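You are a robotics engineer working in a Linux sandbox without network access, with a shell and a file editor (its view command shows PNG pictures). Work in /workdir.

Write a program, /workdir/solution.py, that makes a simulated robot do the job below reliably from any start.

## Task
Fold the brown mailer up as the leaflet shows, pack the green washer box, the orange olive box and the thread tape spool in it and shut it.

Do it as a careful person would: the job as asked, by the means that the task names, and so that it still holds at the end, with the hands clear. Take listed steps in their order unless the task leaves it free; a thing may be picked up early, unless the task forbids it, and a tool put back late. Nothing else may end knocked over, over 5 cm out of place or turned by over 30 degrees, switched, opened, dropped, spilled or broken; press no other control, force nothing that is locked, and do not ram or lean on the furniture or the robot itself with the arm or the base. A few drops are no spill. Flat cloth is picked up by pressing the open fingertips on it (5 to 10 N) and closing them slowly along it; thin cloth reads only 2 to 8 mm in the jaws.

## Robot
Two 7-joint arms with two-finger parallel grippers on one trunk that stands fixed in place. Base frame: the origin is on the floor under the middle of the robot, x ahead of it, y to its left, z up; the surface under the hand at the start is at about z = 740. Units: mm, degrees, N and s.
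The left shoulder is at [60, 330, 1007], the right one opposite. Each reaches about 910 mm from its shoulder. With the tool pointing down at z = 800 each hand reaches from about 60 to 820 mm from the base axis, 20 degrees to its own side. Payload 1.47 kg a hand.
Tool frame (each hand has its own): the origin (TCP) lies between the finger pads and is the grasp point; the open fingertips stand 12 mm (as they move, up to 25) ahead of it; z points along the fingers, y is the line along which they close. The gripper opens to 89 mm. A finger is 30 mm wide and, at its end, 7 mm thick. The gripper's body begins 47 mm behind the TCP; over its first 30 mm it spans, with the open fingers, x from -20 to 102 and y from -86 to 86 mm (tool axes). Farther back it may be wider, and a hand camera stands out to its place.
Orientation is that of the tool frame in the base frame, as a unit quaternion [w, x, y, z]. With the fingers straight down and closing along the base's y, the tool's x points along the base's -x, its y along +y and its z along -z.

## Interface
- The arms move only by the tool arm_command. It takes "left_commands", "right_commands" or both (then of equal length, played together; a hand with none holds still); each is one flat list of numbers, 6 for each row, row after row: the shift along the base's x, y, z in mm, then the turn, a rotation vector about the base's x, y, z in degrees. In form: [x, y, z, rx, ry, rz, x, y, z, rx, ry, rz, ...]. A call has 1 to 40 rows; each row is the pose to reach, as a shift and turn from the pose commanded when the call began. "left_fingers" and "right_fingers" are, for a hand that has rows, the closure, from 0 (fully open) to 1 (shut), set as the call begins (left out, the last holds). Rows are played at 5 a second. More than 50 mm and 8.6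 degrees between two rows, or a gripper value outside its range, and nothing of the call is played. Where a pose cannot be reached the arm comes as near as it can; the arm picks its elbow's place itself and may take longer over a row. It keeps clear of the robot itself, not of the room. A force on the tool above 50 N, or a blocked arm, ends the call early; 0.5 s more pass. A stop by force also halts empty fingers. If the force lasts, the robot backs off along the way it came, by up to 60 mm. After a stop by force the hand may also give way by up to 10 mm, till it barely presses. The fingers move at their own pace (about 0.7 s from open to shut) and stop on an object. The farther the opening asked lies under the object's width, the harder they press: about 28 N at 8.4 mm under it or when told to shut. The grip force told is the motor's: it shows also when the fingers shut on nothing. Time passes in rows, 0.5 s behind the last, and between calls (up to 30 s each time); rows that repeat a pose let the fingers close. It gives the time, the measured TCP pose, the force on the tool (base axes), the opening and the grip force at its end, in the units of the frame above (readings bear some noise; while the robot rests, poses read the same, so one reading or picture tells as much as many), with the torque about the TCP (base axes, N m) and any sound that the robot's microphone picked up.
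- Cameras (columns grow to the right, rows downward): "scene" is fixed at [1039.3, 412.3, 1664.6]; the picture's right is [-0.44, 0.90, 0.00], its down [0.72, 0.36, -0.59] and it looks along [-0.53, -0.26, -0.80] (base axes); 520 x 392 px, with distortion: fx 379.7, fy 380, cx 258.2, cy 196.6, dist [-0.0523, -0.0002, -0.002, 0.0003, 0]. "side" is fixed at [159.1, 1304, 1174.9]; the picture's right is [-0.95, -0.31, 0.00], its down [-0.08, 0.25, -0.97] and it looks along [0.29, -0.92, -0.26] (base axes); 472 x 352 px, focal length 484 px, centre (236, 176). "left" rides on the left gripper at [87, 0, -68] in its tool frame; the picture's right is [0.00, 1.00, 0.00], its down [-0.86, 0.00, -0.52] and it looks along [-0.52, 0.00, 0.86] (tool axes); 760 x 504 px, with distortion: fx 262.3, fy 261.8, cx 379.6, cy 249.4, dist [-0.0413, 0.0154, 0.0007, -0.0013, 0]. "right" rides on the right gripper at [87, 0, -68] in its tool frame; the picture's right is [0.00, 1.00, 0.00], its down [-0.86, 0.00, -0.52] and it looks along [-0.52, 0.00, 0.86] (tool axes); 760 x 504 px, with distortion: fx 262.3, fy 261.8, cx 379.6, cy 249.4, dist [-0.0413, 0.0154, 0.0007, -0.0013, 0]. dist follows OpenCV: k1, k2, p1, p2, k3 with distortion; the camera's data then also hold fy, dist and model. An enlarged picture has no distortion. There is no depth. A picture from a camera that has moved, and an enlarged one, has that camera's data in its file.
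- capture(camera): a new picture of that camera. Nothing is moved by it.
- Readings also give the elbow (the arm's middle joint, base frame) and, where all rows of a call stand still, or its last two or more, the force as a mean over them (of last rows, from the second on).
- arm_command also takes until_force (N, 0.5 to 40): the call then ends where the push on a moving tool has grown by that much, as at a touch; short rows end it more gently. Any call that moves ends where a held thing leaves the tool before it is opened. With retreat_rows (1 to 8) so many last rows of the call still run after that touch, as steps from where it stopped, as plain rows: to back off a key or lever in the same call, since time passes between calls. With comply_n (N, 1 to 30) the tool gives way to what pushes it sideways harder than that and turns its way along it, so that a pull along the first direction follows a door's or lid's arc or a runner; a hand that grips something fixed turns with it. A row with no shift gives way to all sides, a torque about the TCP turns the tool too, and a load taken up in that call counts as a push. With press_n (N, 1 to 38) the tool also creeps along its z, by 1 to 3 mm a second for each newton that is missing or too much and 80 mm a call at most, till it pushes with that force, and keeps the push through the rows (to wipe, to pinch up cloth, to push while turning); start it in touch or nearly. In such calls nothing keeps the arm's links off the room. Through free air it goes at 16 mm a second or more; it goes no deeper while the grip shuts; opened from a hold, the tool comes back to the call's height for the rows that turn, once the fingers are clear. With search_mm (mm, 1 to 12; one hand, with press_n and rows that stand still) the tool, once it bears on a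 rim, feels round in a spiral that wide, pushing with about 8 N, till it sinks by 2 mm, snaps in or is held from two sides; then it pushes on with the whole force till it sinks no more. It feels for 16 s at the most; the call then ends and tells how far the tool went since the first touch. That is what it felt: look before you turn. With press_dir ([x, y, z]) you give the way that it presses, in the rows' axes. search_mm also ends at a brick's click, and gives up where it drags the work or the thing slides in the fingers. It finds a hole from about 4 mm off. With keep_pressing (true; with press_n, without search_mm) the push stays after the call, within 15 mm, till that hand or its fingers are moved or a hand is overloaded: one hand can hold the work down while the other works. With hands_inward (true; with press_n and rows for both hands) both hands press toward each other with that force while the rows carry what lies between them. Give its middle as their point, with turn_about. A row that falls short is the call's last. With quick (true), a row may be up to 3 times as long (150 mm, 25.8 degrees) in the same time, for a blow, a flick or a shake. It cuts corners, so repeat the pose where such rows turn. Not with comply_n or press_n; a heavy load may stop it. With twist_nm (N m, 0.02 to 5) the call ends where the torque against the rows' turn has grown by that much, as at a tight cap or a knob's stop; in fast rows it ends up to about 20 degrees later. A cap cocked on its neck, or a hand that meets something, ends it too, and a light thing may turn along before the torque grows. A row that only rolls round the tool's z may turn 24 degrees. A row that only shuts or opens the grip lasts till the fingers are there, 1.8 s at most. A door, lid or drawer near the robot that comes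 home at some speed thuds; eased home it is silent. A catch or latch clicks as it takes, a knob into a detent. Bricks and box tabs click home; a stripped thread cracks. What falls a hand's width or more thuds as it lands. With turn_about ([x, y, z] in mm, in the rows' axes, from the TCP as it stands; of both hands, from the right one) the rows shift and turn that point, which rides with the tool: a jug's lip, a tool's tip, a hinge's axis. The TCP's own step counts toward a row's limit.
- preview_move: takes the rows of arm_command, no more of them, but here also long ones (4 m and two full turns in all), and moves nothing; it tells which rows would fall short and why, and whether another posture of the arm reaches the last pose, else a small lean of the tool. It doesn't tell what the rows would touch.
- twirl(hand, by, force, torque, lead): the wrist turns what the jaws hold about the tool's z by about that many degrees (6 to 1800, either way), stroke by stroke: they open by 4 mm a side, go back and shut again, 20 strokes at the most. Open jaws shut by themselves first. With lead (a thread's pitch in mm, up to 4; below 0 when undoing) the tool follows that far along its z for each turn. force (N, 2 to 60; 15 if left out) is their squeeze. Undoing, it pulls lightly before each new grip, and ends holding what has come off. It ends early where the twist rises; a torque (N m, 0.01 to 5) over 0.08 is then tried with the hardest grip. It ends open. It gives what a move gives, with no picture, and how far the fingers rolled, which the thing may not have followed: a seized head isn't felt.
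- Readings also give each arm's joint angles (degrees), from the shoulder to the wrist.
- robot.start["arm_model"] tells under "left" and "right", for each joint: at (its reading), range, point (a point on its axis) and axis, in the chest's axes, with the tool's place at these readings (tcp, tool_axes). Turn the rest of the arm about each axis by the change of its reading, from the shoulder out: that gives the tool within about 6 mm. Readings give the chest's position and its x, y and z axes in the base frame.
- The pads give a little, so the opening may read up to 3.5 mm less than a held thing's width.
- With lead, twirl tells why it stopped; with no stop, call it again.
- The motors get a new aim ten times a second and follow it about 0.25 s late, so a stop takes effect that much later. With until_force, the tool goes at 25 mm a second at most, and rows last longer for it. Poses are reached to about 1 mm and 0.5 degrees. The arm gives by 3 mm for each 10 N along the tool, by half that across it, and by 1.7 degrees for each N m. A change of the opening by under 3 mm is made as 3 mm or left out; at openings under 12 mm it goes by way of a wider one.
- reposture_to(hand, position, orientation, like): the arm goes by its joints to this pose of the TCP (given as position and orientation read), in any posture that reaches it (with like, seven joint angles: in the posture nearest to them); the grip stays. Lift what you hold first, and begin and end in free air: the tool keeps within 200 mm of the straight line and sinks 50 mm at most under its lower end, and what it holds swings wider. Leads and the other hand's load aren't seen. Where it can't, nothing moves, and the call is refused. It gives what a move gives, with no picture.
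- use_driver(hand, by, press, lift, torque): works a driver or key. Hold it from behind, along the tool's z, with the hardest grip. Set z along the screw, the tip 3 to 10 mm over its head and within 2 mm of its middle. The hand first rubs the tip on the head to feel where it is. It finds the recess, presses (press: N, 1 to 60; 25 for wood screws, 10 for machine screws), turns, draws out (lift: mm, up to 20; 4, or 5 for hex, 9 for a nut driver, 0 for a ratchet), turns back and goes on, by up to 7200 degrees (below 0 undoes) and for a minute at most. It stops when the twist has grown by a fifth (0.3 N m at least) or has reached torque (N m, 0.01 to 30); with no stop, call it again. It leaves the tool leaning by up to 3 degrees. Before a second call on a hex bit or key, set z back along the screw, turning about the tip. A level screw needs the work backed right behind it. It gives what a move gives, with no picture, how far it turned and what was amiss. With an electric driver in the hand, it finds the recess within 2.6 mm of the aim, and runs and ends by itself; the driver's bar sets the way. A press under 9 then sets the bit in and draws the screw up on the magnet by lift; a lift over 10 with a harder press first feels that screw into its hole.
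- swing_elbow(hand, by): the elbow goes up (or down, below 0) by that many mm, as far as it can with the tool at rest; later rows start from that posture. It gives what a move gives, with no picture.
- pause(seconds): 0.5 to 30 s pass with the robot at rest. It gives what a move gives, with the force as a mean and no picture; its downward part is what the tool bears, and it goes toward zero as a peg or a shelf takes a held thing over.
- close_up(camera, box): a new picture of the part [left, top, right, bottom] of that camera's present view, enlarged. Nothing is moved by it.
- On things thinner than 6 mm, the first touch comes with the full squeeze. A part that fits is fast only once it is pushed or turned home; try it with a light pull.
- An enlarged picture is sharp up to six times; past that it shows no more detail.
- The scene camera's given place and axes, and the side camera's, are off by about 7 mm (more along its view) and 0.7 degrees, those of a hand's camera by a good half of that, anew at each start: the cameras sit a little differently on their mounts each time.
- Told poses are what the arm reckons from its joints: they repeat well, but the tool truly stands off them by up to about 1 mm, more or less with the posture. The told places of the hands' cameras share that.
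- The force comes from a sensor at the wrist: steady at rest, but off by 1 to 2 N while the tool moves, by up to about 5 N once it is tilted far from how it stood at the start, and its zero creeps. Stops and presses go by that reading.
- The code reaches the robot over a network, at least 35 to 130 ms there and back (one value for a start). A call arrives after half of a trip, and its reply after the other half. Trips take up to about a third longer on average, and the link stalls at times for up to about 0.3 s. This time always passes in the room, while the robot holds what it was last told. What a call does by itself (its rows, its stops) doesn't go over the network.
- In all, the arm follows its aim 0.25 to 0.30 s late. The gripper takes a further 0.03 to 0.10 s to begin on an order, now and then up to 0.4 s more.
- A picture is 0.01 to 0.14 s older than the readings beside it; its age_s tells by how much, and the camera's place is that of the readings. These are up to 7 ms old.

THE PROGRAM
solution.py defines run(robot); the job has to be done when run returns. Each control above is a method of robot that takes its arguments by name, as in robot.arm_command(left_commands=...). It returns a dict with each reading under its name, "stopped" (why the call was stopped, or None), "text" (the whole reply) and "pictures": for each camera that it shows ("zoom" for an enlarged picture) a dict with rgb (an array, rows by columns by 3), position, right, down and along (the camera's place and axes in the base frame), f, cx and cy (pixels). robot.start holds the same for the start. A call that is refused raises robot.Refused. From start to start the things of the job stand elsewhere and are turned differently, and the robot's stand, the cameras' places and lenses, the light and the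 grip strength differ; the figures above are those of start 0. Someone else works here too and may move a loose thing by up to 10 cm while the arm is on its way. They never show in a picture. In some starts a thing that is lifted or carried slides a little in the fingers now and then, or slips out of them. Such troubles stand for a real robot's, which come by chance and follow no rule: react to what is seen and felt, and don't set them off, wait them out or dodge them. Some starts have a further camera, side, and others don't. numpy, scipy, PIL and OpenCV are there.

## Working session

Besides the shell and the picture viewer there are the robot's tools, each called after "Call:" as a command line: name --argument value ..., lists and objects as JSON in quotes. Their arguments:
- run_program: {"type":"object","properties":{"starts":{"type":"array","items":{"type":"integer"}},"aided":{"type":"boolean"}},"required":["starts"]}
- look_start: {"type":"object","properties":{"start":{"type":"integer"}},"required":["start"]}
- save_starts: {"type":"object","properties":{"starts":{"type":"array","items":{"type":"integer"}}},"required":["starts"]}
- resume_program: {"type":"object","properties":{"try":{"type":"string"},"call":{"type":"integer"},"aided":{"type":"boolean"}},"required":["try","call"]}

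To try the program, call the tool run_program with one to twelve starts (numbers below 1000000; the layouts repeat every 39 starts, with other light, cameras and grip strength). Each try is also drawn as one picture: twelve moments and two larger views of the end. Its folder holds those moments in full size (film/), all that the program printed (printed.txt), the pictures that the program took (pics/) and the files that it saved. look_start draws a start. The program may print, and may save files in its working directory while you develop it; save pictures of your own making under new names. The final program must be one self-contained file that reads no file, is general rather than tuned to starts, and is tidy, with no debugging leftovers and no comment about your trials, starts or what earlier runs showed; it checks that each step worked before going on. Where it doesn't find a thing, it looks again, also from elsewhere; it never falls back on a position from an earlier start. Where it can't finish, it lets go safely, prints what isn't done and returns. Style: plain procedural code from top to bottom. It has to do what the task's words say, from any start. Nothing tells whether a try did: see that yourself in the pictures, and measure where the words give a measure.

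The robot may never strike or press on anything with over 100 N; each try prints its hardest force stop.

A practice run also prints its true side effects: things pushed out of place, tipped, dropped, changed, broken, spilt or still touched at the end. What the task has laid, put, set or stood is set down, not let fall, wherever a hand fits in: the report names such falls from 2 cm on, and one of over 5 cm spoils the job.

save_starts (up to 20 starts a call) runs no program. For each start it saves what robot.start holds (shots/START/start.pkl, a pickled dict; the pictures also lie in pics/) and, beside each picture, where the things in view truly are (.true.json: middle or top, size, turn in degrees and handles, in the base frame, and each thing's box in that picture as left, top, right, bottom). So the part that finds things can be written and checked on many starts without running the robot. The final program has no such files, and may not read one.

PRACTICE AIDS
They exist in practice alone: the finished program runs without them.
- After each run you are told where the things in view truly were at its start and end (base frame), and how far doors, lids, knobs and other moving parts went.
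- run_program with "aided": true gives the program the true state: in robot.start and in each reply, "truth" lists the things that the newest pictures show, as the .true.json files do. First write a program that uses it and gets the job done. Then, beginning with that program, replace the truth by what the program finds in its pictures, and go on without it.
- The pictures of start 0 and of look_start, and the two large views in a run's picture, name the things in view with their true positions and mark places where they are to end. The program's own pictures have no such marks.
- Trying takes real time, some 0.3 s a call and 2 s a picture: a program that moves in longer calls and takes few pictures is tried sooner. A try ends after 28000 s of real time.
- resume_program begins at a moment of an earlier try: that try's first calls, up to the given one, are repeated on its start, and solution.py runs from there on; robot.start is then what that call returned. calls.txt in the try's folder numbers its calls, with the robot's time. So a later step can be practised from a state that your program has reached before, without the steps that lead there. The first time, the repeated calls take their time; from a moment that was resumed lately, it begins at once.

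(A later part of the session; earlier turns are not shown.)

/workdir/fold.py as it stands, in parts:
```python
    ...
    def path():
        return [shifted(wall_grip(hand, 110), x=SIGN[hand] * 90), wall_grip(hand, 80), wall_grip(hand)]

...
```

Call:
run_program --starts '[112,113,114,115,100,101,102,103]'

```text
start 112: the program ran to its end; ended at 705 s after 348 calls; force stops 0; side effects: none; picture: runs/050_start112/film.png
truly, at the start (base frame, mm): brown mailer middle [414.0, 20.0, 741.0], turned -99.0 degrees; green washer box middle [568.0, 206.0, 748.0], turned -175.0 degrees; brown mailer inside top [418.0, 20.0, 743.0], turned -99.0 degrees; orange olive box middle [390.0, 451.0, 748.0], turned 106.0 degrees; thread tape spool middle [439.0, -276.0, 748.0], turned 5.0 degrees; brown mailer right back ear middle [485.0, -107.0, 741.0], turned to 0.0 degrees (shut 90.0, open 0.0); brown mailer right outer wall middle [395.0, -106.0, 741.0], turned to -0.0 degrees (shut 90.0, open 0.0); brown mailer right wall top middle [389.0, -144.0, 741.0], turned to 0.0 degrees (shut 90.0, open 0.0); brown mailer back wall middle [504.0, 6.0, 741.0], turned to -0.0 degrees (shut 90.0, open 0.0); brown mailer right inner wall middle [383.0, -181.0, 741.0], turned to 0.0 degrees (shut 90.0, open 0.0); brown mailer right lid wing middle [576.0, -114.0, 741.0], turned to 0.0 degrees (shut 90.0, open 0.0); brown mailer right front ear middle [308.0, -80.0, 741.0], turned to -0.0 degrees (shut 90.0, open 0.0); brown mailer left inner wall middle [445.0, 221.0, 741.0], turned to 0.0 degrees (shut 90.0, open 0.0); brown mailer lid middle [593.0, -7.0, 741.0], turned to -0.0 degrees (shut 90.0, open 0.0); brown mailer left wall top middle [439.0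, 184.0, 741.0], turned to 0.0 degrees (shut 90.0, open 0.0); brown mailer front wall middle [325.0, 34.0, 741.0], turned to 0.0 degrees (shut 90.0, open 0.0)
truly, at the end (base frame, mm): brown mailer middle [415.0, -1.0, 741.0], turned -90.0 degrees; green washer box middle [445.0, -11.0, 751.0], turned 92.0 degrees; brown mailer inside top [419.0, -1.0, 743.0], turned -90.0 degrees; orange olive box middle [403.0, 45.0, 751.0], turned -1.0 degrees; thread tape spool middle [400.0, -23.0, 751.0], turned 91.0 degrees; brown mailer left wall top middle [415.0, 89.0, 811.0], turned to 89.5 degrees (shut 90.0, open 0.0); brown mailer left outer wall middle [415.0, 93.0, 776.0], turned to 89.6 degrees (shut 90.0, open 0.0); brown mailer left lid wing middle [416.0, 81.0, 783.0], turned to 89.7 degrees (shut 90.0, open 0.0); brown mailer left front ear middle [383.0, 89.0, 775.0], turned to 89.5 degrees (shut 90.0, open 0.0); brown mailer left inner wall middle [415.0, 86.0, 777.0], turned to 89.9 degrees (shut 90.0, open 0.0); brown mailer right wall top middle [415.0, -91.0, 811.0], turned to 89.2 degrees (shut 90.0, open 0.0); brown mailer left back ear middle [446.0, 89.0, 774.0], turned to 89.5 degrees (shut 90.0, open 0.0); brown mailer right outer wall middle [415.0, -94.0, 776.0], turned to 89.6 degrees (shut 90.0, open 0.0); brown mailer right lid wing middle [417.0, -82.0, 783.0], turned to 91.4 degrees (shut 90.0, open 0.0); brown mailer right front ear middle [384.0, -91.0, 775.0], turned to 89.5 degrees (shut 90.0, open 0.0); brown mailer right inner wall middle [415.0, -87.0, 777.0], turned to 90.2 degrees (shut 90.0, open 0.0)
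truly, parts that move: brown mailer right back ear turns from 90 (shut) to 0 (open) degrees: 0 at the start, -1.2 to 146.4 on the way, 89.5 at the end; brown mailer right outer wall turns from 90 (shut) to 0 (open) degrees: -0 at the start, -0 to 90.4 on the way, 89.6 at the end; brown mailer right wall top turns from 90 (shut) to 0 (open) degrees: 0 at the start, 0 to 99.3 on the way, 89.2 at the end; brown mailer back wall turns from 90 (shut) to 0 (open) degrees: -0 at the start, -0 to 116.9 on the way, 91.1 at the end; brown mailer right inner wall turns from 90 (shut) to 0 (open) degrees: 0 at the start, 0 to 109 on the way, 90.2 at the end; brown mailer right lid wing turns from 90 (shut) to 0 (open) degrees: 0 at the start, -0.5 to 169 on the way, 91.4 at the end; brown mailer right front ear turns from 90 (shut) to 0 (open) degrees: -0 at the start, -1.7 to 157.8 on the way, 89.5 at the end; brown mailer left inner wall turns from 90 (shut) to 0 (open) degrees: 0 at the start, 0 to 110.9 on the way, 89.9 at the end
The mailer is folded, packed and shut.

start 113: the program ran to its end; ended at 724 s after 364 calls; force stops 0; side effects: none; picture: runs/050_start113/film.png
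truly, at the start (base frame, mm): brown mailer middle [622.0, 32.0, 741.0], turned 134.0 degrees; green washer box middle [481.0, 362.0, 748.0], turned 100.0 degrees; brown mailer inside top [619.0, 29.0, 743.0], turned 134.0 degrees; orange olive box middle [602.0, 366.0, 748.0], turned -87.0 degrees; thread tape spool middle [462.0, -431.0, 748.0], turned 66.0 degrees; brown mailer tuck flap middle [431.0, -154.0, 741.0], turned to -0.0 degrees (shut 90.0, open 0.0); brown mailer lid middle [493.0, -94.0, 741.0], turned to -0.0 degrees (shut 90.0, open 0.0); brown mailer right inner wall middle [480.0, 178.0, 741.0], turned to 0.0 degrees (shut 90.0, open 0.0); brown mailer left lid wing middle [568.0, -171.0, 741.0], turned to 0.0 degrees (shut 90.0, open 0.0); brown mailer right lid wing middle [418.0, -17.0, 741.0], turned to 0.0 degrees (shut 90.0, open 0.0); brown mailer right wall top middle [506.0, 151.0, 741.0], turned to 0.0 degrees (shut 90.0, open 0.0); brown mailer back wall middle [556.0, -31.0, 741.0], turned to -0.0 degrees (shut 90.0, open 0.0); brown mailer right outer wall middle [532.0, 124.0, 741.0], turned to -0.0 degrees (shut 90.0, open 0.0); brown mailer left back ear middle [638.0, -113.0, 741.0], turned to 0.0 degrees (shut 90.0, open 0.0); brown mailer right back ear middle [477.0, 52.0, 741.0], turned to 0.0 degrees (shut 90.0, open 0.0); brown mailer right front ear middle [606.0, 177.0, 741.0], turned to -0.0 degrees (shut 90.0, open 0.0)
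truly, at the end (base frame, mm): brown mailer middle [437.0, -13.0, 741.0], turned -93.0 degrees; green washer box middle [465.0, -26.0, 751.0], turned -92.0 degrees; brown mailer inside top [441.0, -14.0, 743.0], turned -93.0 degrees; orange olive box middle [425.0, 33.0, 751.0], turned 177.0 degrees; thread tape spool middle [418.0, -36.0, 751.0], turned 169.0 degrees; brown mailer left wall top middle [441.0, 77.0, 811.0], turned to 87.8 degrees (shut 90.0, open 0.0); brown mailer left outer wall middle [441.0, 80.0, 776.0], turned to 89.6 degrees (shut 90.0, open 0.0); brown mailer left lid wing middle [441.0, 68.0, 783.0], turned to 90.2 degrees (shut 90.0, open 0.0); brown mailer left front ear middle [409.0, 78.0, 775.0], turned to 89.5 degrees (shut 90.0, open 0.0); brown mailer left inner wall middle [441.0, 73.0, 777.0], turned to 91.6 degrees (shut 90.0, open 0.0); brown mailer right wall top middle [432.0, -104.0, 811.0], turned to 89.7 degrees (shut 90.0, open 0.0); brown mailer left back ear middle [471.0, 75.0, 774.0], turned to 89.5 degrees (shut 90.0, open 0.0); brown mailer right lid wing middle [434.0, -95.0, 783.0], turned to 90.5 degrees (shut 90.0, open 0.0); brown mailer right outer wall middle [432.0, -107.0, 776.0], turned to 89.6 degrees (shut 90.0, open 0.0); brown mailer right front ear middle [401.0, -102.0, 775.0], turned to 89.5 degrees (shut 90.0, open 0.0); brown mailer right inner wall middle [432.0, -100.0, 777.0], turned to 89.7 degrees (shut 90.0, open 0.0)
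truly, parts that move: brown mailer tuck flap turns from 90 (shut) to 0 (open) degrees: -0 at the start, -0.2 to 111 on the way, 89.2 at the end; brown mailer lid turns from 90 (shut) to 0 (open) degrees: -0 at the start, -15.2 to 90.4 on the way, 90.4 at the end; brown mailer right inner wall turns from 90 (shut) to 0 (open) degrees: 0 at the start, 0 to 108.9 on the way, 89.7 at the end; brown mailer left lid wing turns from 90 (shut) to 0 (open) degrees: 0 at the start, -0.2 to 168.3 on the way, 90.2 at the end; brown mailer right lid wing turns from 90 (shut) to 0 (open) degrees: 0 at the start, -0.7 to 165.5 on the way, 90.5 at the end; brown mailer right wall top turns from 90 (shut) to 0 (open) degrees: 0 at the start, 0 to 99.3 on the way, 89.7 at the end; brown mailer back wall turns from 90 (shut) to 0 (open) degrees: -0 at the start, -0 to 117 on the way, 91.1 at the end; brown mailer right outer wall turns from 90 (shut) to 0 (open) degrees: -0 at the start, -0 to 90.4 on the way, 89.6 at the end
The mailer is folded, packed and shut.

start 114: the program ran to its end; ended at 659 s after 337 calls; force stops 0; side effects: none; picture: runs/050_start114/film.png
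truly, at the start (base frame, mm): brown mailer middle [451.0, -115.0, 741.0], turned -76.0 degrees; green washer box middle [420.0, 234.0, 748.0], turned 50.0 degrees; brown mailer inside top [454.0, -114.0, 743.0], turned -76.0 degrees; orange olive box middle [692.0, 245.0, 748.0], turned 45.0 degrees; thread tape spool middle [504.0, -435.0, 748.0], turned 108.0 degrees; brown mailer left inner wall middle [402.0, 82.0, 741.0], turned to 0.0 degrees (shut 90.0, open 0.0); brown mailer left wall top middle [411.0, 46.0, 741.0], turned to 0.0 degrees (shut 90.0, open 0.0); brown mailer left outer wall middle [420.0, 9.0, 741.0], turned to -0.0 degrees (shut 90.0, open 0.0); brown mailer left back ear middle [510.0, 18.0, 741.0], turned to 0.0 degrees (shut 90.0, open 0.0); brown mailer right front ear middle [391.0, -249.0, 741.0], turned to -0.0 degrees (shut 90.0, open 0.0); brown mailer right outer wall middle [481.0, -240.0, 741.0], turned to -0.0 degrees (shut 90.0, open 0.0); brown mailer front wall middle [363.0, -137.0, 741.0], turned to 0.0 degrees (shut 90.0, open 0.0); brown mailer left lid wing middle [600.0, 32.0, 741.0], turned to 0.0 degrees (shut 90.0, open 0.0); brown mailer left front ear middle [336.0, -25.0, 741.0], turned to -0.0 degrees (shut 90.0, open 0.0); brown mailer right wall top middle [491.0, -276.0, 741.0], turned to 0.0 degrees (shut 90.0, open 0.0); brown mailer right inner wall middle [499.0, -312.0, 741.0], turned to 0.0 degrees (shut 90.0, open 0.0)
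truly, at the end (base frame, mm): brown mailer middle [416.0, 0.0, 741.0], turned -90.0 degrees; green washer box middle [451.0, -9.0, 751.0], turned -90.0 degrees; brown mailer inside top [420.0, 0.0, 743.0], turned -90.0 degrees; orange olive box middle [404.0, 45.0, 751.0], turned 2.0 degrees; thread tape spool middle [400.0, -22.0, 751.0], turned -148.0 degrees; brown mailer left wall top middle [416.0, 91.0, 811.0], turned to 88.6 degrees (shut 90.0, open 0.0); brown mailer left outer wall middle [416.0, 94.0, 776.0], turned to 89.6 degrees (shut 90.0, open 0.0); brown mailer left lid wing middle [417.0, 82.0, 783.0], turned to 90.6 degrees (shut 90.0, open 0.0); brown mailer left front ear middle [384.0, 90.0, 775.0], turned to 89.5 degrees (shut 90.0, open 0.0); brown mailer left inner wall middle [416.0, 87.0, 777.0], turned to 90.8 degrees (shut 90.0, open 0.0); brown mailer right wall top middle [416.0, -90.0, 811.0], turned to 88.9 degrees (shut 90.0, open 0.0); brown mailer left back ear middle [447.0, 91.0, 774.0], turned to 89.5 degrees (shut 90.0, open 0.0); brown mailer right lid wing middle [418.0, -81.0, 783.0], turned to 90.3 degrees (shut 90.0, open 0.0); brown mailer right outer wall middle [416.0, -93.0, 776.0], turned to 89.6 degrees (shut 90.0, open 0.0); brown mailer right front ear middle [385.0, -90.0, 775.0], turned to 89.5 degrees (shut 90.0, open 0.0); brown mailer right inner wall middle [416.0, -86.0, 777.0], turned to 90.5 degrees (shut 90.0, open 0.0)
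truly, parts that move: brown mailer left inner wall turns from 90 (shut) to 0 (open) degrees: 0 at the start, 0 to 109.5 on the way, 90.8 at the end; brown mailer left wall top turns from 90 (shut) to 0 (open) degrees: 0 at the start, 0 to 99.4 on the way, 88.6 at the end; brown mailer left outer wall turns from 90 (shut) to 0 (open) degrees: -0 at the start, -0 to 90.4 on the way, 89.6 at the end; brown mailer left back ear turns from 90 (shut) to 0 (open) degrees: 0 at the start, -4.4 to 145.9 on the way, 89.5 at the end; brown mailer right front ear turns from 90 (shut) to 0 (open) degrees: -0 at the start, -1.7 to 158.6 on the way, 89.5 at the end; brown mailer right outer wall turns from 90 (shut) to 0 (open) degrees: -0 at the start, -0 to 90.4 on the way, 89.6 at the end; brown mailer front wall turns from 90 (shut) to 0 (open) degrees: 0 at the start, -0.1 to 136.5 on the way, 89.2 at the end; brown mailer left lid wing turns from 90 (shut) to 0 (open) degrees: 0 at the start, -0.3 to 168.2 on the way, 90.6 at the end
The mailer is folded, packed and shut.

start 115: the program ran to its end; ended at 799 s after 400 calls; force stops 0; side effects: none; picture: runs/050_start115/film.png
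truly, at the start (base frame, mm): brown mailer middle [545.0, 115.0, 741.0], turned -83.0 degrees; green washer box middle [639.0, 486.0, 748.0], turned -50.0 degrees; brown mailer inside top [549.0, 116.0, 743.0], turned -83.0 degrees; orange olive box middle [492.0, 386.0, 748.0], turned -169.0 degrees; thread tape spool middle [498.0, -220.0, 748.0], turned 23.0 degrees; brown mailer right front ear middle [470.0, -9.0, 741.0], turned to -0.0 degrees (shut 90.0, open 0.0); brown mailer right outer wall middle [560.0, -12.0, 741.0], turned to -0.0 degrees (shut 90.0, open 0.0); brown mailer right wall top middle [565.0, -49.0, 741.0], turned to 0.0 degrees (shut 90.0, open 0.0); brown mailer right inner wall middle [569.0, -86.0, 741.0], turned to 0.0 degrees (shut 90.0, open 0.0); brown mailer front wall middle [455.0, 105.0, 741.0], turned to 0.0 degrees (shut 90.0, open 0.0); brown mailer right back ear middle [648.0, 12.0, 741.0], turned to 0.0 degrees (shut 90.0, open 0.0); brown mailer back wall middle [636.0, 126.0, 741.0], turned to -0.0 degrees (shut 90.0, open 0.0); brown mailer left front ear middle [443.0, 219.0, 741.0], turned to -0.0 degrees (shut 90.0, open 0.0); brown mailer left outer wall middle [530.0, 242.0, 741.0], turned to -0.0 degrees (shut 90.0, open 0.0); brown mailer right lid wing middle [737.0, 30.0, 741.0], turned to 0.0 degrees (shut 90.0, open 0.0); brown mailer lid middle [724.0, 137.0, 741.0], turned to -0.0 degrees (shut 90.0, open 0.0)
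truly, at the end (base frame, mm): brown mailer middle [488.0, -45.0, 741.0], turned -99.0 degrees; green washer box middle [520.0, -61.0, 751.0], turned 81.0 degrees; brown mailer inside top [492.0, -46.0, 743.0], turned -99.0 degrees; orange olive box middle [482.0, 2.0, 751.0], turned -8.0 degrees; thread tape spool middle [468.0, -64.0, 751.0], turned 102.0 degrees; brown mailer left wall top middle [501.0, 44.0, 811.0], turned to 88.6 degrees (shut 90.0, open 0.0); brown mailer left outer wall middle [502.0, 47.0, 776.0], turned to 89.6 degrees (shut 90.0, open 0.0); brown mailer left lid wing middle [501.0, 36.0, 784.0], turned to 89.6 degrees (shut 90.0, open 0.0); brown mailer right wall top middle [474.0, -134.0, 811.0], turned to 88.9 degrees (shut 90.0, open 0.0); brown mailer left front ear middle [470.0, 49.0, 775.0], turned to 89.5 degrees (shut 90.0, open 0.0); brown mailer left inner wall middle [501.0, 40.0, 777.0], turned to 90.8 degrees (shut 90.0, open 0.0); brown mailer left back ear middle [532.0, 39.0, 774.0], turned to 89.5 degrees (shut 90.0, open 0.0); brown mailer right lid wing middle [476.0, -126.0, 784.0], turned to 91.1 degrees (shut 90.0, open 0.0); brown mailer right outer wall middle [474.0, -138.0, 776.0], turned to 89.6 degrees (shut 90.0, open 0.0); brown mailer right front ear middle [443.0, -130.0, 775.0], turned to 89.5 degrees (shut 90.0, open 0.0); brown mailer right inner wall middle [475.0, -131.0, 777.0], turned to 90.5 degrees (shut 90.0, open 0.0)
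truly, parts that move: brown mailer right front ear turns from 90 (shut) to 0 (open) degrees: -0 at the start, -1.3 to 156.9 on the way, 89.5 at the end; brown mailer right outer wall turns from 90 (shut) to 0 (open) degrees: -0 at the start, -0 to 90.4 on the way, 89.6 at the end; brown mailer right wall top turns from 90 (shut) to 0 (open) degrees: 0 at the start, 0 to 99.5 on the way, 88.9 at the end; brown mailer right inner wall turns from 90 (shut) to 0 (open) degrees: 0 at the start, 0 to 108.8 on the way, 90.5 at the end; brown mailer front wall turns from 90 (shut) to 0 (open) degrees: 0 at the start, -0.8 to 135.5 on the way, 89.2 at the end; brown mailer right back ear turns from 90 (shut) to 0 (open) degrees: 0 at the start, -1.2 to 144.9 on the way, 89.5 at the end; brown mailer back wall turns from 90 (shut) to 0 (open) degrees: -0 at the start, -0 to 116.3 on the way, 91.1 at the end; brown mailer left front ear turns from 90 (shut) to 0 (open) degrees: -0 at the start, -1.3 to 153.1 on the way, 89.5 at the end
The mailer is folded, packed and shut.

start 100: the program ran to its end; ended at 685 s after 335 calls; force stops 0; side effects: none; picture: runs/050_start100/film.png
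truly, at the start (base frame, mm): brown mailer middle [535.0, 80.0, 741.0], turned -97.0 degrees; green washer box middle [684.0, 302.0, 748.0], turned -180.0 degrees; brown mailer inside top [539.0, 79.0, 743.0], turned -97.0 degrees; orange olive box middle [588.0, 422.0, 748.0], turned 47.0 degrees; thread tape spool middle [570.0, -223.0, 748.0], turned -6.0 degrees; brown mailer right front ear middle [433.0, -24.0, 741.0], turned to -0.0 degrees (shut 90.0, open 0.0); brown mailer left front ear middle [460.0, 204.0, 741.0], turned to -0.0 degrees (shut 90.0, open 0.0); brown mailer right wall top middle [516.0, -85.0, 741.0], turned to 0.0 degrees (shut 90.0, open 0.0); brown mailer right outer wall middle [520.0, -48.0, 741.0], turned to -0.0 degrees (shut 90.0, open 0.0); brown mailer right inner wall middle [511.0, -122.0, 741.0], turned to 0.0 degrees (shut 90.0, open 0.0); brown mailer front wall middle [445.0, 90.0, 741.0], turned to 0.0 degrees (shut 90.0, open 0.0); brown mailer left wall top middle [555.0, 244.0, 741.0], turned to 0.0 degrees (shut 90.0, open 0.0); brown mailer left outer wall middle [550.0, 207.0, 741.0], turned to -0.0 degrees (shut 90.0, open 0.0); brown mailer left inner wall middle [559.0, 281.0, 741.0], turned to 0.0 degrees (shut 90.0, open 0.0); brown mailer right back ear middle [611.0, -45.0, 741.0], turned to 0.0 degrees (shut 90.0, open 0.0); brown mailer back wall middle [626.0, 69.0, 741.0], turned to -0.0 degrees (shut 90.0, open 0.0)
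truly, at the end (base frame, mm): brown mailer middle [436.0, -13.0, 741.0], turned -92.0 degrees; green washer box middle [464.0, -25.0, 751.0], turned 89.0 degrees; brown mailer inside top [440.0, -14.0, 743.0], turned -92.0 degrees; orange olive box middle [423.0, 32.0, 751.0], turned -3.0 degrees; thread tape spool middle [418.0, -33.0, 751.0], turned 79.0 degrees; brown mailer left wall top middle [439.0, 77.0, 811.0], turned to 88.2 degrees (shut 90.0, open 0.0); brown mailer left outer wall middle [439.0, 80.0, 776.0], turned to 89.6 degrees (shut 90.0, open 0.0); brown mailer left lid wing middle [440.0, 69.0, 783.0], turned to 89.2 degrees (shut 90.0, open 0.0); brown mailer left front ear middle [408.0, 78.0, 775.0], turned to 89.5 degrees (shut 90.0, open 0.0); brown mailer left inner wall middle [439.0, 73.0, 777.0], turned to 91.2 degrees (shut 90.0, open 0.0); brown mailer right wall top middle [432.0, -104.0, 811.0], turned to 88.8 degrees (shut 90.0, open 0.0); brown mailer left back ear middle [470.0, 75.0, 774.0], turned to 89.5 degrees (shut 90.0, open 0.0); brown mailer right lid wing middle [434.0, -94.0, 783.0], turned to 92.3 degrees (shut 90.0, open 0.0); brown mailer right outer wall middle [432.0, -107.0, 776.0], turned to 89.6 degrees (shut 90.0, open 0.0); brown mailer right inner wall middle [433.0, -100.0, 777.0], turned to 90.6 degrees (shut 90.0, open 0.0); brown mailer right front ear middle [401.0, -102.0, 775.0], turned to 89.5 degrees (shut 90.0, open 0.0)
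truly, parts that move: brown mailer right front ear turns from 90 (shut) to 0 (open) degrees: -0 at the start, -1.7 to 156.2 on the way, 89.5 at the end; brown mailer left front ear turns from 90 (shut) to 0 (open) degrees: -0 at the start, -1.7 to 153.4 on the way, 89.5 at the end; brown mailer right wall top turns from 90 (shut) to 0 (open) degrees: 0 at the start, 0 to 99.4 on the way, 88.8 at the end; brown mailer right outer wall turns from 90 (shut) to 0 (open) degrees: -0 at the start, -0 to 90.4 on the way, 89.6 at the end; brown mailer right inner wall turns from 90 (shut) to 0 (open) degrees: 0 at the start, 0 to 109.1 on the way, 90.6 at the end; brown mailer front wall turns from 90 (shut) to 0 (open) degrees: 0 at the start, -0.5 to 136.5 on the way, 89.3 at the end; brown mailer left wall top turns from 90 (shut) to 0 (open) degrees: 0 at the start, 0 to 99.4 on the way, 88.2 at the end; brown mailer left outer wall turns from 90 (shut) to 0 (open) degrees: -0 at the start, -0 to 90.4 on the way, 89.6 at the end
The mailer is folded, packed and shut.

start 101: the program ran to its end; ended at 731 s after 372 calls; force stops 0; side effects: none; picture: runs/050_start101/film.png
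truly, at the start (base frame, mm): brown mailer middle [512.0, 35.0, 741.0], turned -63.0 degrees; green washer box middle [530.0, 330.0, 748.0], turned 10.0 degrees; brown mailer inside top [516.0, 37.0, 743.0], turned -63.0 degrees; orange olive box middle [669.0, 334.0, 748.0], turned -178.0 degrees; thread tape spool middle [671.0, -235.0, 748.0], turned -46.0 degrees; brown mailer right front ear middle [485.0, -108.0, 741.0], turned to -0.0 degrees (shut 90.0, open 0.0); brown mailer front wall middle [431.0, -6.0, 741.0], turned to 0.0 degrees (shut 90.0, open 0.0); brown mailer left lid wing middle [624.0, 213.0, 741.0], turned to 0.0 degrees (shut 90.0, open 0.0); brown mailer right outer wall middle [570.0, -79.0, 741.0], turned to -0.0 degrees (shut 90.0, open 0.0); brown mailer right wall top middle [587.0, -113.0, 741.0], turned to 0.0 degrees (shut 90.0, open 0.0); brown mailer left back ear middle [539.0, 178.0, 741.0], turned to 0.0 degrees (shut 90.0, open 0.0); brown mailer right inner wall middle [604.0, -146.0, 741.0], turned to 0.0 degrees (shut 90.0, open 0.0); brown mailer left inner wall middle [420.0, 216.0, 741.0], turned to 0.0 degrees (shut 90.0, open 0.0); brown mailer left wall top middle [436.0, 183.0, 741.0], turned to 0.0 degrees (shut 90.0, open 0.0); brown mailer left outer wall middle [454.0, 149.0, 741.0], turned to -0.0 degrees (shut 90.0, open 0.0); brown mailer right back ear middle [644.0, -27.0, 741.0], turned to 0.0 degrees (shut 90.0, open 0.0)
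truly, at the end (base frame, mm): brown mailer middle [439.0, -15.0, 741.0], turned -93.0 degrees; green washer box middle [466.0, -27.0, 751.0], turned -91.0 degrees; brown mailer inside top [443.0, -15.0, 743.0], turned -93.0 degrees; orange olive box middle [426.0, 31.0, 751.0], turned -2.0 degrees; thread tape spool middle [420.0, -36.0, 751.0], turned 37.0 degrees; brown mailer left wall top middle [443.0, 76.0, 811.0], turned to 89.7 degrees (shut 90.0, open 0.0); brown mailer left outer wall middle [443.0, 79.0, 776.0], turned to 89.6 degrees (shut 90.0, open 0.0); brown mailer left lid wing middle [444.0, 67.0, 783.0], turned to 90.9 degrees (shut 90.0, open 0.0); brown mailer left front ear middle [412.0, 77.0, 775.0], turned to 89.5 degrees (shut 90.0, open 0.0); brown mailer left inner wall middle [443.0, 72.0, 777.0], turned to 89.7 degrees (shut 90.0, open 0.0); brown mailer right wall top middle [435.0, -105.0, 811.0], turned to 88.6 degrees (shut 90.0, open 0.0); brown mailer left back ear middle [474.0, 74.0, 774.0], turned to 89.5 degrees (shut 90.0, open 0.0); brown mailer right outer wall middle [434.0, -108.0, 776.0], turned to 89.6 degrees (shut 90.0, open 0.0); brown mailer right lid wing middle [436.0, -96.0, 783.0], turned to 91.6 degrees (shut 90.0, open 0.0); brown mailer right inner wall middle [435.0, -101.0, 777.0], turned to 90.8 degrees (shut 90.0, open 0.0); brown mailer right front ear middle [403.0, -103.0, 775.0], turned to 89.5 degrees (shut 90.0, open 0.0)
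truly, parts that move: brown mailer right front ear turns from 90 (shut) to 0 (open) degrees: -0 at the start, -1.6 to 153.8 on the way, 89.5 at the end; brown mailer front wall turns from 90 (shut) to 0 (open) degrees: 0 at the start, -0.1 to 136.3 on the way, 89.2 at the end; brown mailer left lid wing turns from 90 (shut) to 0 (open) degrees: 0 at the start, 0 to 167.9 on the way, 90.9 at the end; brown mailer right outer wall turns from 90 (shut) to 0 (open) degrees: -0 at the start, -0 to 90.4 on the way, 89.6 at the end; brown mailer right wall top turns from 90 (shut) to 0 (open) degrees: 0 at the start, 0 to 99.5 on the way, 88.6 at the end; brown mailer left back ear turns from 90 (shut) to 0 (open) degrees: 0 at the start, -4.5 to 144.2 on the way, 89.5 at the end; brown mailer right inner wall turns from 90 (shut) to 0 (open) degrees: 0 at the start, 0 to 110.6 on the way, 90.8 at the end; brown mailer left inner wall turns from 90 (shut) to 0 (open) degrees: 0 at the start, 0 to 109.4 on the way, 89.7 at the end
The mailer is folded, packed and shut.

start 102: the program ran to its end; ended at 702 s after 365 calls; force stops 0; side effects: none; picture: runs/050_start102/film.png
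truly, at the start (base frame, mm): brown mailer middle [517.0, -69.0, 741.0], turned -105.0 degrees; green washer box middle [684.0, 133.0, 748.0], turned 148.0 degrees; brown mailer inside top [521.0, -70.0, 743.0], turned -105.0 degrees; orange olive box middle [603.0, 285.0, 748.0], turned -115.0 degrees; thread tape spool middle [600.0, -374.0, 748.0], turned 33.0 degrees; brown mailer left front ear middle [460.0, 65.0, 741.0], turned to -0.0 degrees (shut 90.0, open 0.0); brown mailer left wall top middle [559.0, 91.0, 742.0], turned to 0.0 degrees (shut 90.0, open 0.0); brown mailer left inner wall middle [569.0, 127.0, 742.0], turned to 0.0 degrees (shut 90.0, open 0.0); brown mailer left outer wall middle [550.0, 55.0, 742.0], turned to -0.0 degrees (shut 90.0, open 0.0); brown mailer front wall middle [429.0, -46.0, 741.0], turned to 0.0 degrees (shut 90.0, open 0.0); brown mailer right front ear middle [401.0, -158.0, 741.0], turned to -0.0 degrees (shut 90.0, open 0.0); brown mailer right outer wall middle [485.0, -193.0, 741.0], turned to -0.0 degrees (shut 90.0, open 0.0); brown mailer right wall top middle [475.0, -230.0, 741.0], turned to 0.0 degrees (shut 90.0, open 0.0); brown mailer left back ear middle [633.0, 19.0, 742.0], turned to 0.0 degrees (shut 90.0, open 0.0); brown mailer right inner wall middle [466.0, -266.0, 741.0], turned to 0.0 degrees (shut 90.0, open 0.0); brown mailer right back ear middle [575.0, -203.0, 742.0], turned to -0.0 degrees (shut 90.0, open 0.0)
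truly, at the end (base frame, mm): brown mailer middle [415.0, 0.0, 741.0], turned -90.0 degrees; green washer box middle [444.0, -12.0, 751.0], turned 92.0 degrees; brown mailer inside top [419.0, 0.0, 743.0], turned -90.0 degrees; orange olive box middle [401.0, 44.0, 751.0], turned -180.0 degrees; thread tape spool middle [399.0, -23.0, 751.0], turned 128.0 degrees; brown mailer left wall top middle [415.0, 90.0, 811.0], turned to 89.4 degrees (shut 90.0, open 0.0); brown mailer left outer wall middle [415.0, 93.0, 776.0], turned to 89.6 degrees (shut 90.0, open 0.0); brown mailer left lid wing middle [417.0, 81.0, 783.0], turned to 90.8 degrees (shut 90.0, open 0.0); brown mailer left front ear middle [384.0, 90.0, 775.0], turned to 89.5 degrees (shut 90.0, open 0.0); brown mailer left inner wall middle [415.0, 86.0, 777.0], turned to 90.0 degrees (shut 90.0, open 0.0); brown mailer right wall top middle [415.0, -90.0, 811.0], turned to 89.3 degrees (shut 90.0, open 0.0); brown mailer left back ear middle [446.0, 90.0, 774.0], turned to 89.5 degrees (shut 90.0, open 0.0); brown mailer right lid wing middle [416.0, -82.0, 783.0], turned to 90.7 degrees (shut 90.0, open 0.0); brown mailer right outer wall middle [415.0, -94.0, 776.0], turned to 89.6 degrees (shut 90.0, open 0.0); brown mailer right front ear middle [383.0, -90.0, 775.0], turned to 89.5 degrees (shut 90.0, open 0.0); brown mailer right inner wall middle [415.0, -87.0, 777.0], turned to 90.1 degrees (shut 90.0, open 0.0)
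truly, parts that move: brown mailer left front ear turns from 90 (shut) to 0 (open) degrees: -0 at the start, -1.5 to 158.9 on the way, 89.5 at the end; brown mailer left wall top turns from 90 (shut) to 0 (open) degrees: 0 at the start, 0 to 99.4 on the way, 89.4 at the end; brown mailer left inner wall turns from 90 (shut) to 0 (open) degrees: 0 at the start, 0 to 106.6 on the way, 90 at the end; brown mailer left outer wall turns from 90 (shut) to 0 (open) degrees: -0 at the start, -0 to 90.4 on the way, 89.6 at the end; brown mailer front wall turns from 90 (shut) to 0 (open) degrees: 0 at the start, 0 to 136.2 on the way, 89.3 at the end; brown mailer right front ear turns from 90 (shut) to 0 (open) degrees: -0 at the start, -1.5 to 155.8 on the way, 89.5 at the end; brown mailer right outer wall turns from 90 (shut) to 0 (open) degrees: -0 at the start, -0.4 to 90.4 on the way, 89.6 at the end; brown mailer right wall top turns from 90 (shut) to 0 (open) degrees: 0 at the start, 0 to 99.4 on the way, 89.3 at the end
The mailer is folded, packed and shut.

start 103: the program ran to its end; ended at 798 s after 394 calls; force stops 0; side effects: none; picture: runs/050_start103/film.png
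truly, at the start (base frame, mm): brown mailer middle [492.0, 127.0, 741.0], turned -71.0 degrees; green washer box middle [467.0, 437.0, 748.0], turned -82.0 degrees; brown mailer inside top [495.0, 129.0, 743.0], turned -71.0 degrees; orange olive box middle [702.0, 371.0, 748.0], turned 143.0 degrees; thread tape spool middle [420.0, -94.0, 748.0], turned 87.0 degrees; brown mailer right front ear middle [443.0, -10.0, 741.0], turned to -0.0 degrees (shut 90.0, open 0.0); brown mailer right wall top middle [545.0, -30.0, 741.0], turned to 0.0 degrees (shut 90.0, open 0.0); brown mailer right outer wall middle [533.0, 6.0, 741.0], turned to -0.0 degrees (shut 90.0, open 0.0); brown mailer right inner wall middle [557.0, -65.0, 741.0], turned to 0.0 degrees (shut 90.0, open 0.0); brown mailer left inner wall middle [427.0, 320.0, 741.0], turned to 0.0 degrees (shut 90.0, open 0.0); brown mailer front wall middle [406.0, 98.0, 741.0], turned to 0.0 degrees (shut 90.0, open 0.0); brown mailer left wall top middle [438.0, 284.0, 741.0], turned to 0.0 degrees (shut 90.0, open 0.0); brown mailer left outer wall middle [451.0, 249.0, 741.0], turned to -0.0 degrees (shut 90.0, open 0.0); brown mailer right back ear middle [613.0, 47.0, 741.0], turned to 0.0 degrees (shut 90.0, open 0.0); brown mailer left back ear middle [540.0, 265.0, 741.0], turned to 0.0 degrees (shut 90.0, open 0.0); brown mailer left front ear middle [370.0, 208.0, 741.0], turned to -0.0 degrees (shut 90.0, open 0.0)
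truly, at the end (base frame, mm): brown mailer middle [414.0, -1.0, 741.0], turned -90.0 degrees; green washer box middle [443.0, -13.0, 751.0], turned 91.0 degrees; brown mailer inside top [418.0, -1.0, 743.0], turned -90.0 degrees; orange olive box middle [400.0, 43.0, 751.0], turned -1.0 degrees; thread tape spool middle [397.0, -23.0, 751.0], turned 173.0 degrees; brown mailer left wall top middle [413.0, 89.0, 811.0], turned to 89.0 degrees (shut 90.0, open 0.0); brown mailer left outer wall middle [413.0, 93.0, 776.0], turned to 89.6 degrees (shut 90.0, open 0.0); brown mailer left lid wing middle [414.0, 81.0, 784.0], turned to 90.9 degrees (shut 90.0, open 0.0); brown mailer left inner wall middle [413.0, 85.0, 777.0], turned to 90.4 degrees (shut 90.0, open 0.0); brown mailer left front ear middle [381.0, 89.0, 775.0], turned to 89.5 degrees (shut 90.0, open 0.0); brown mailer right wall top middle [414.0, -91.0, 811.0], turned to 89.4 degrees (shut 90.0, open 0.0); brown mailer left back ear middle [444.0, 89.0, 774.0], turned to 89.5 degrees (shut 90.0, open 0.0); brown mailer right lid wing middle [415.0, -82.0, 784.0], turned to 91.8 degrees (shut 90.0, open 0.0); brown mailer right outer wall middle [414.0, -95.0, 776.0], turned to 89.6 degrees (shut 90.0, open 0.0); brown mailer right front ear middle [383.0, -91.0, 775.0], turned to 89.5 degrees (shut 90.0, open 0.0); brown mailer right inner wall middle [414.0, -87.0, 777.0], turned to 90.0 degrees (shut 90.0, open 0.0)
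truly, parts that move: brown mailer right front ear turns from 90 (shut) to 0 (open) degrees: -0 at the start, -1.4 to 155.1 on the way, 89.5 at the end; brown mailer right wall top turns from 90 (shut) to 0 (open) degrees: 0 at the start, 0 to 99.6 on the way, 89.4 at the end; brown mailer right outer wall turns from 90 (shut) to 0 (open) degrees: -0 at the start, -0.3 to 90.4 on the way, 89.6 at the end; brown mailer right inner wall turns from 90 (shut) to 0 (open) degrees: 0 at the start, 0 to 109.7 on the way, 90 at the end; brown mailer left inner wall turns from 90 (shut) to 0 (open) degrees: 0 at the start, 0 to 110.3 on the way, 90.4 at the end; brown mailer front wall turns from 90 (shut) to 0 (open) degrees: 0 at the start, 0 to 135.9 on the way, 89.2 at the end; brown mailer left wall top turns from 90 (shut) to 0 (open) degrees: 0 at the start, 0 to 99.6 on the way, 89 at the end; brown mailer left outer wall turns from 90 (shut) to 0 (open) degrees: -0 at the start, -0 to 90.4 on the way, 89.6 at the end
The mailer is folded, packed and shut.
```

View /workdir/runs/050_start112/film.png

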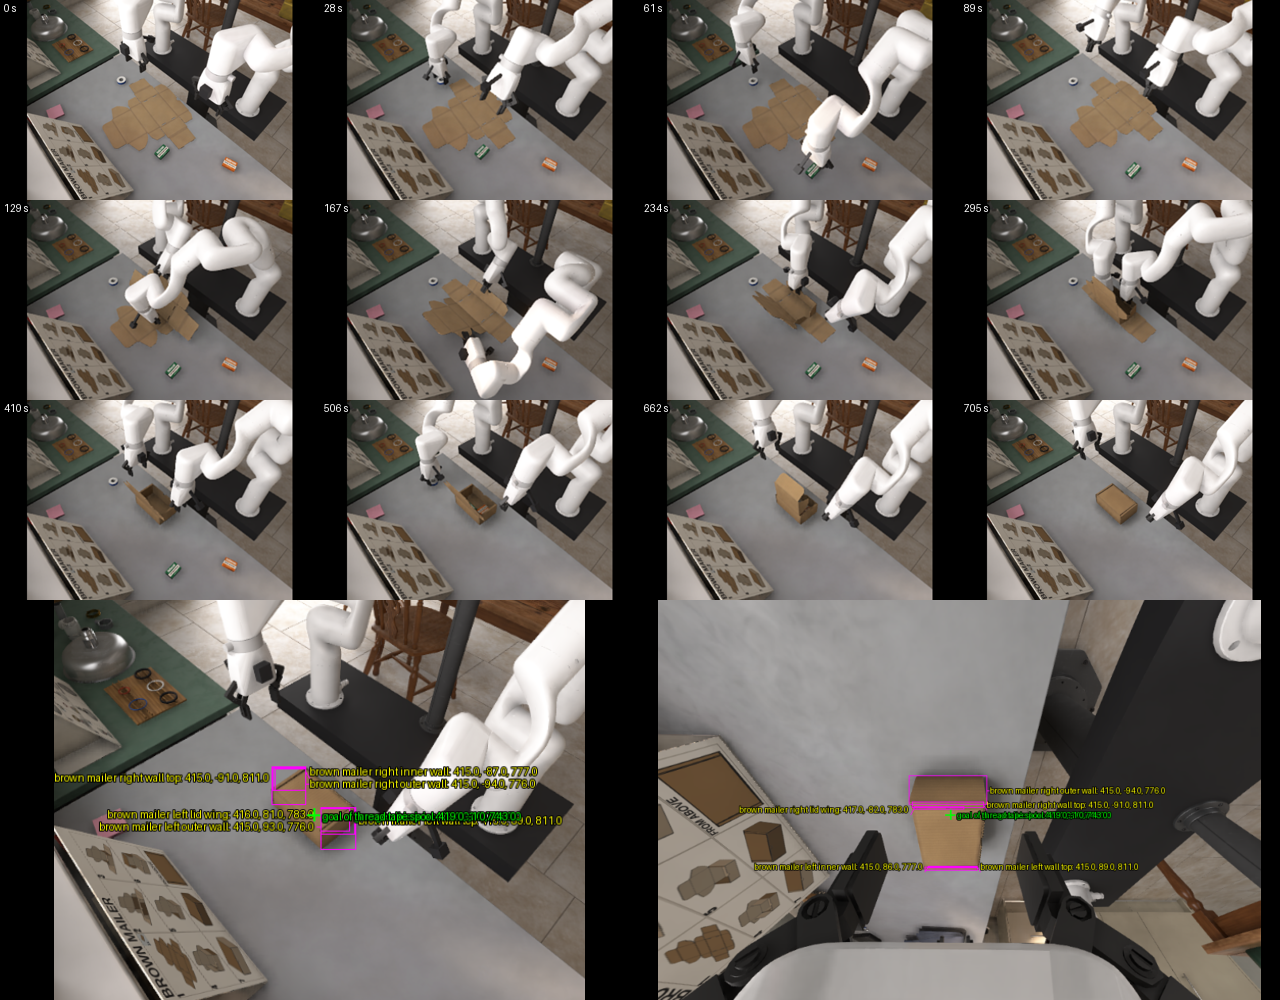

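```bash
cd /workdir && ls runs/050_start112 runs/050_start112/film && tail -5 runs/050_start112/calls.txt | cut -c1-300; cp solution.py bak/solution_050.py
```

```text
runs/050_start112:
calls.txt
film
film.png
pics
printed.txt
solution.py

runs/050_start112/film:
00_0s.png
01_28s.png
02_61s.png
03_89s.png
04_129s.png
05_167s.png
06_234s.png
07_295s.png
08_410s.png
09_506s.png
10_662s.png
11_705s.png
344 698.3 s arm_command
345 699.8 s arm_command
346 703.1 s reposture_to
347 704.8 s arm_command
348 704.9 s capture
```

```bash
cd /workdir && cat > ends.py <<'EOF'
import sys,glob,os
from PIL import Image,ImageDraw
dirs=[d for r in sys.argv[1:] for d in sorted(glob.glob(f'runs/{r}_start*'))]
W,H=320,240
sheet=Image.new('RGB',(W*4,H*((len(dirs)+3)//4)))
for i,d in enumerate(dirs):
    p=sorted(glob.glob(d+'/pics/*.png'))[-1]
    im=Image.open(p).convert('RGB').crop((260,110,520,305)).resize((W,H),Image.LANCZOS)
    ImageDraw.Draw(im).text((4,4),os.path.basename(d)+' '+os.path.basename(p),fill=(255,255,0))
    sheet.paste(im,(W*(i%4),H*(i//4)))
sheet.save('ends.png')
EOF
python3 ends.py 050; ls runs/050_start112/pics | tail -4; du -sh runs; df -h . | tail -1
```

```text
375_right.json
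375_right.png
398_right.json
398_right.png
4.8G	runs
/dev/vda        252G  6.6G   75G   9% /
```

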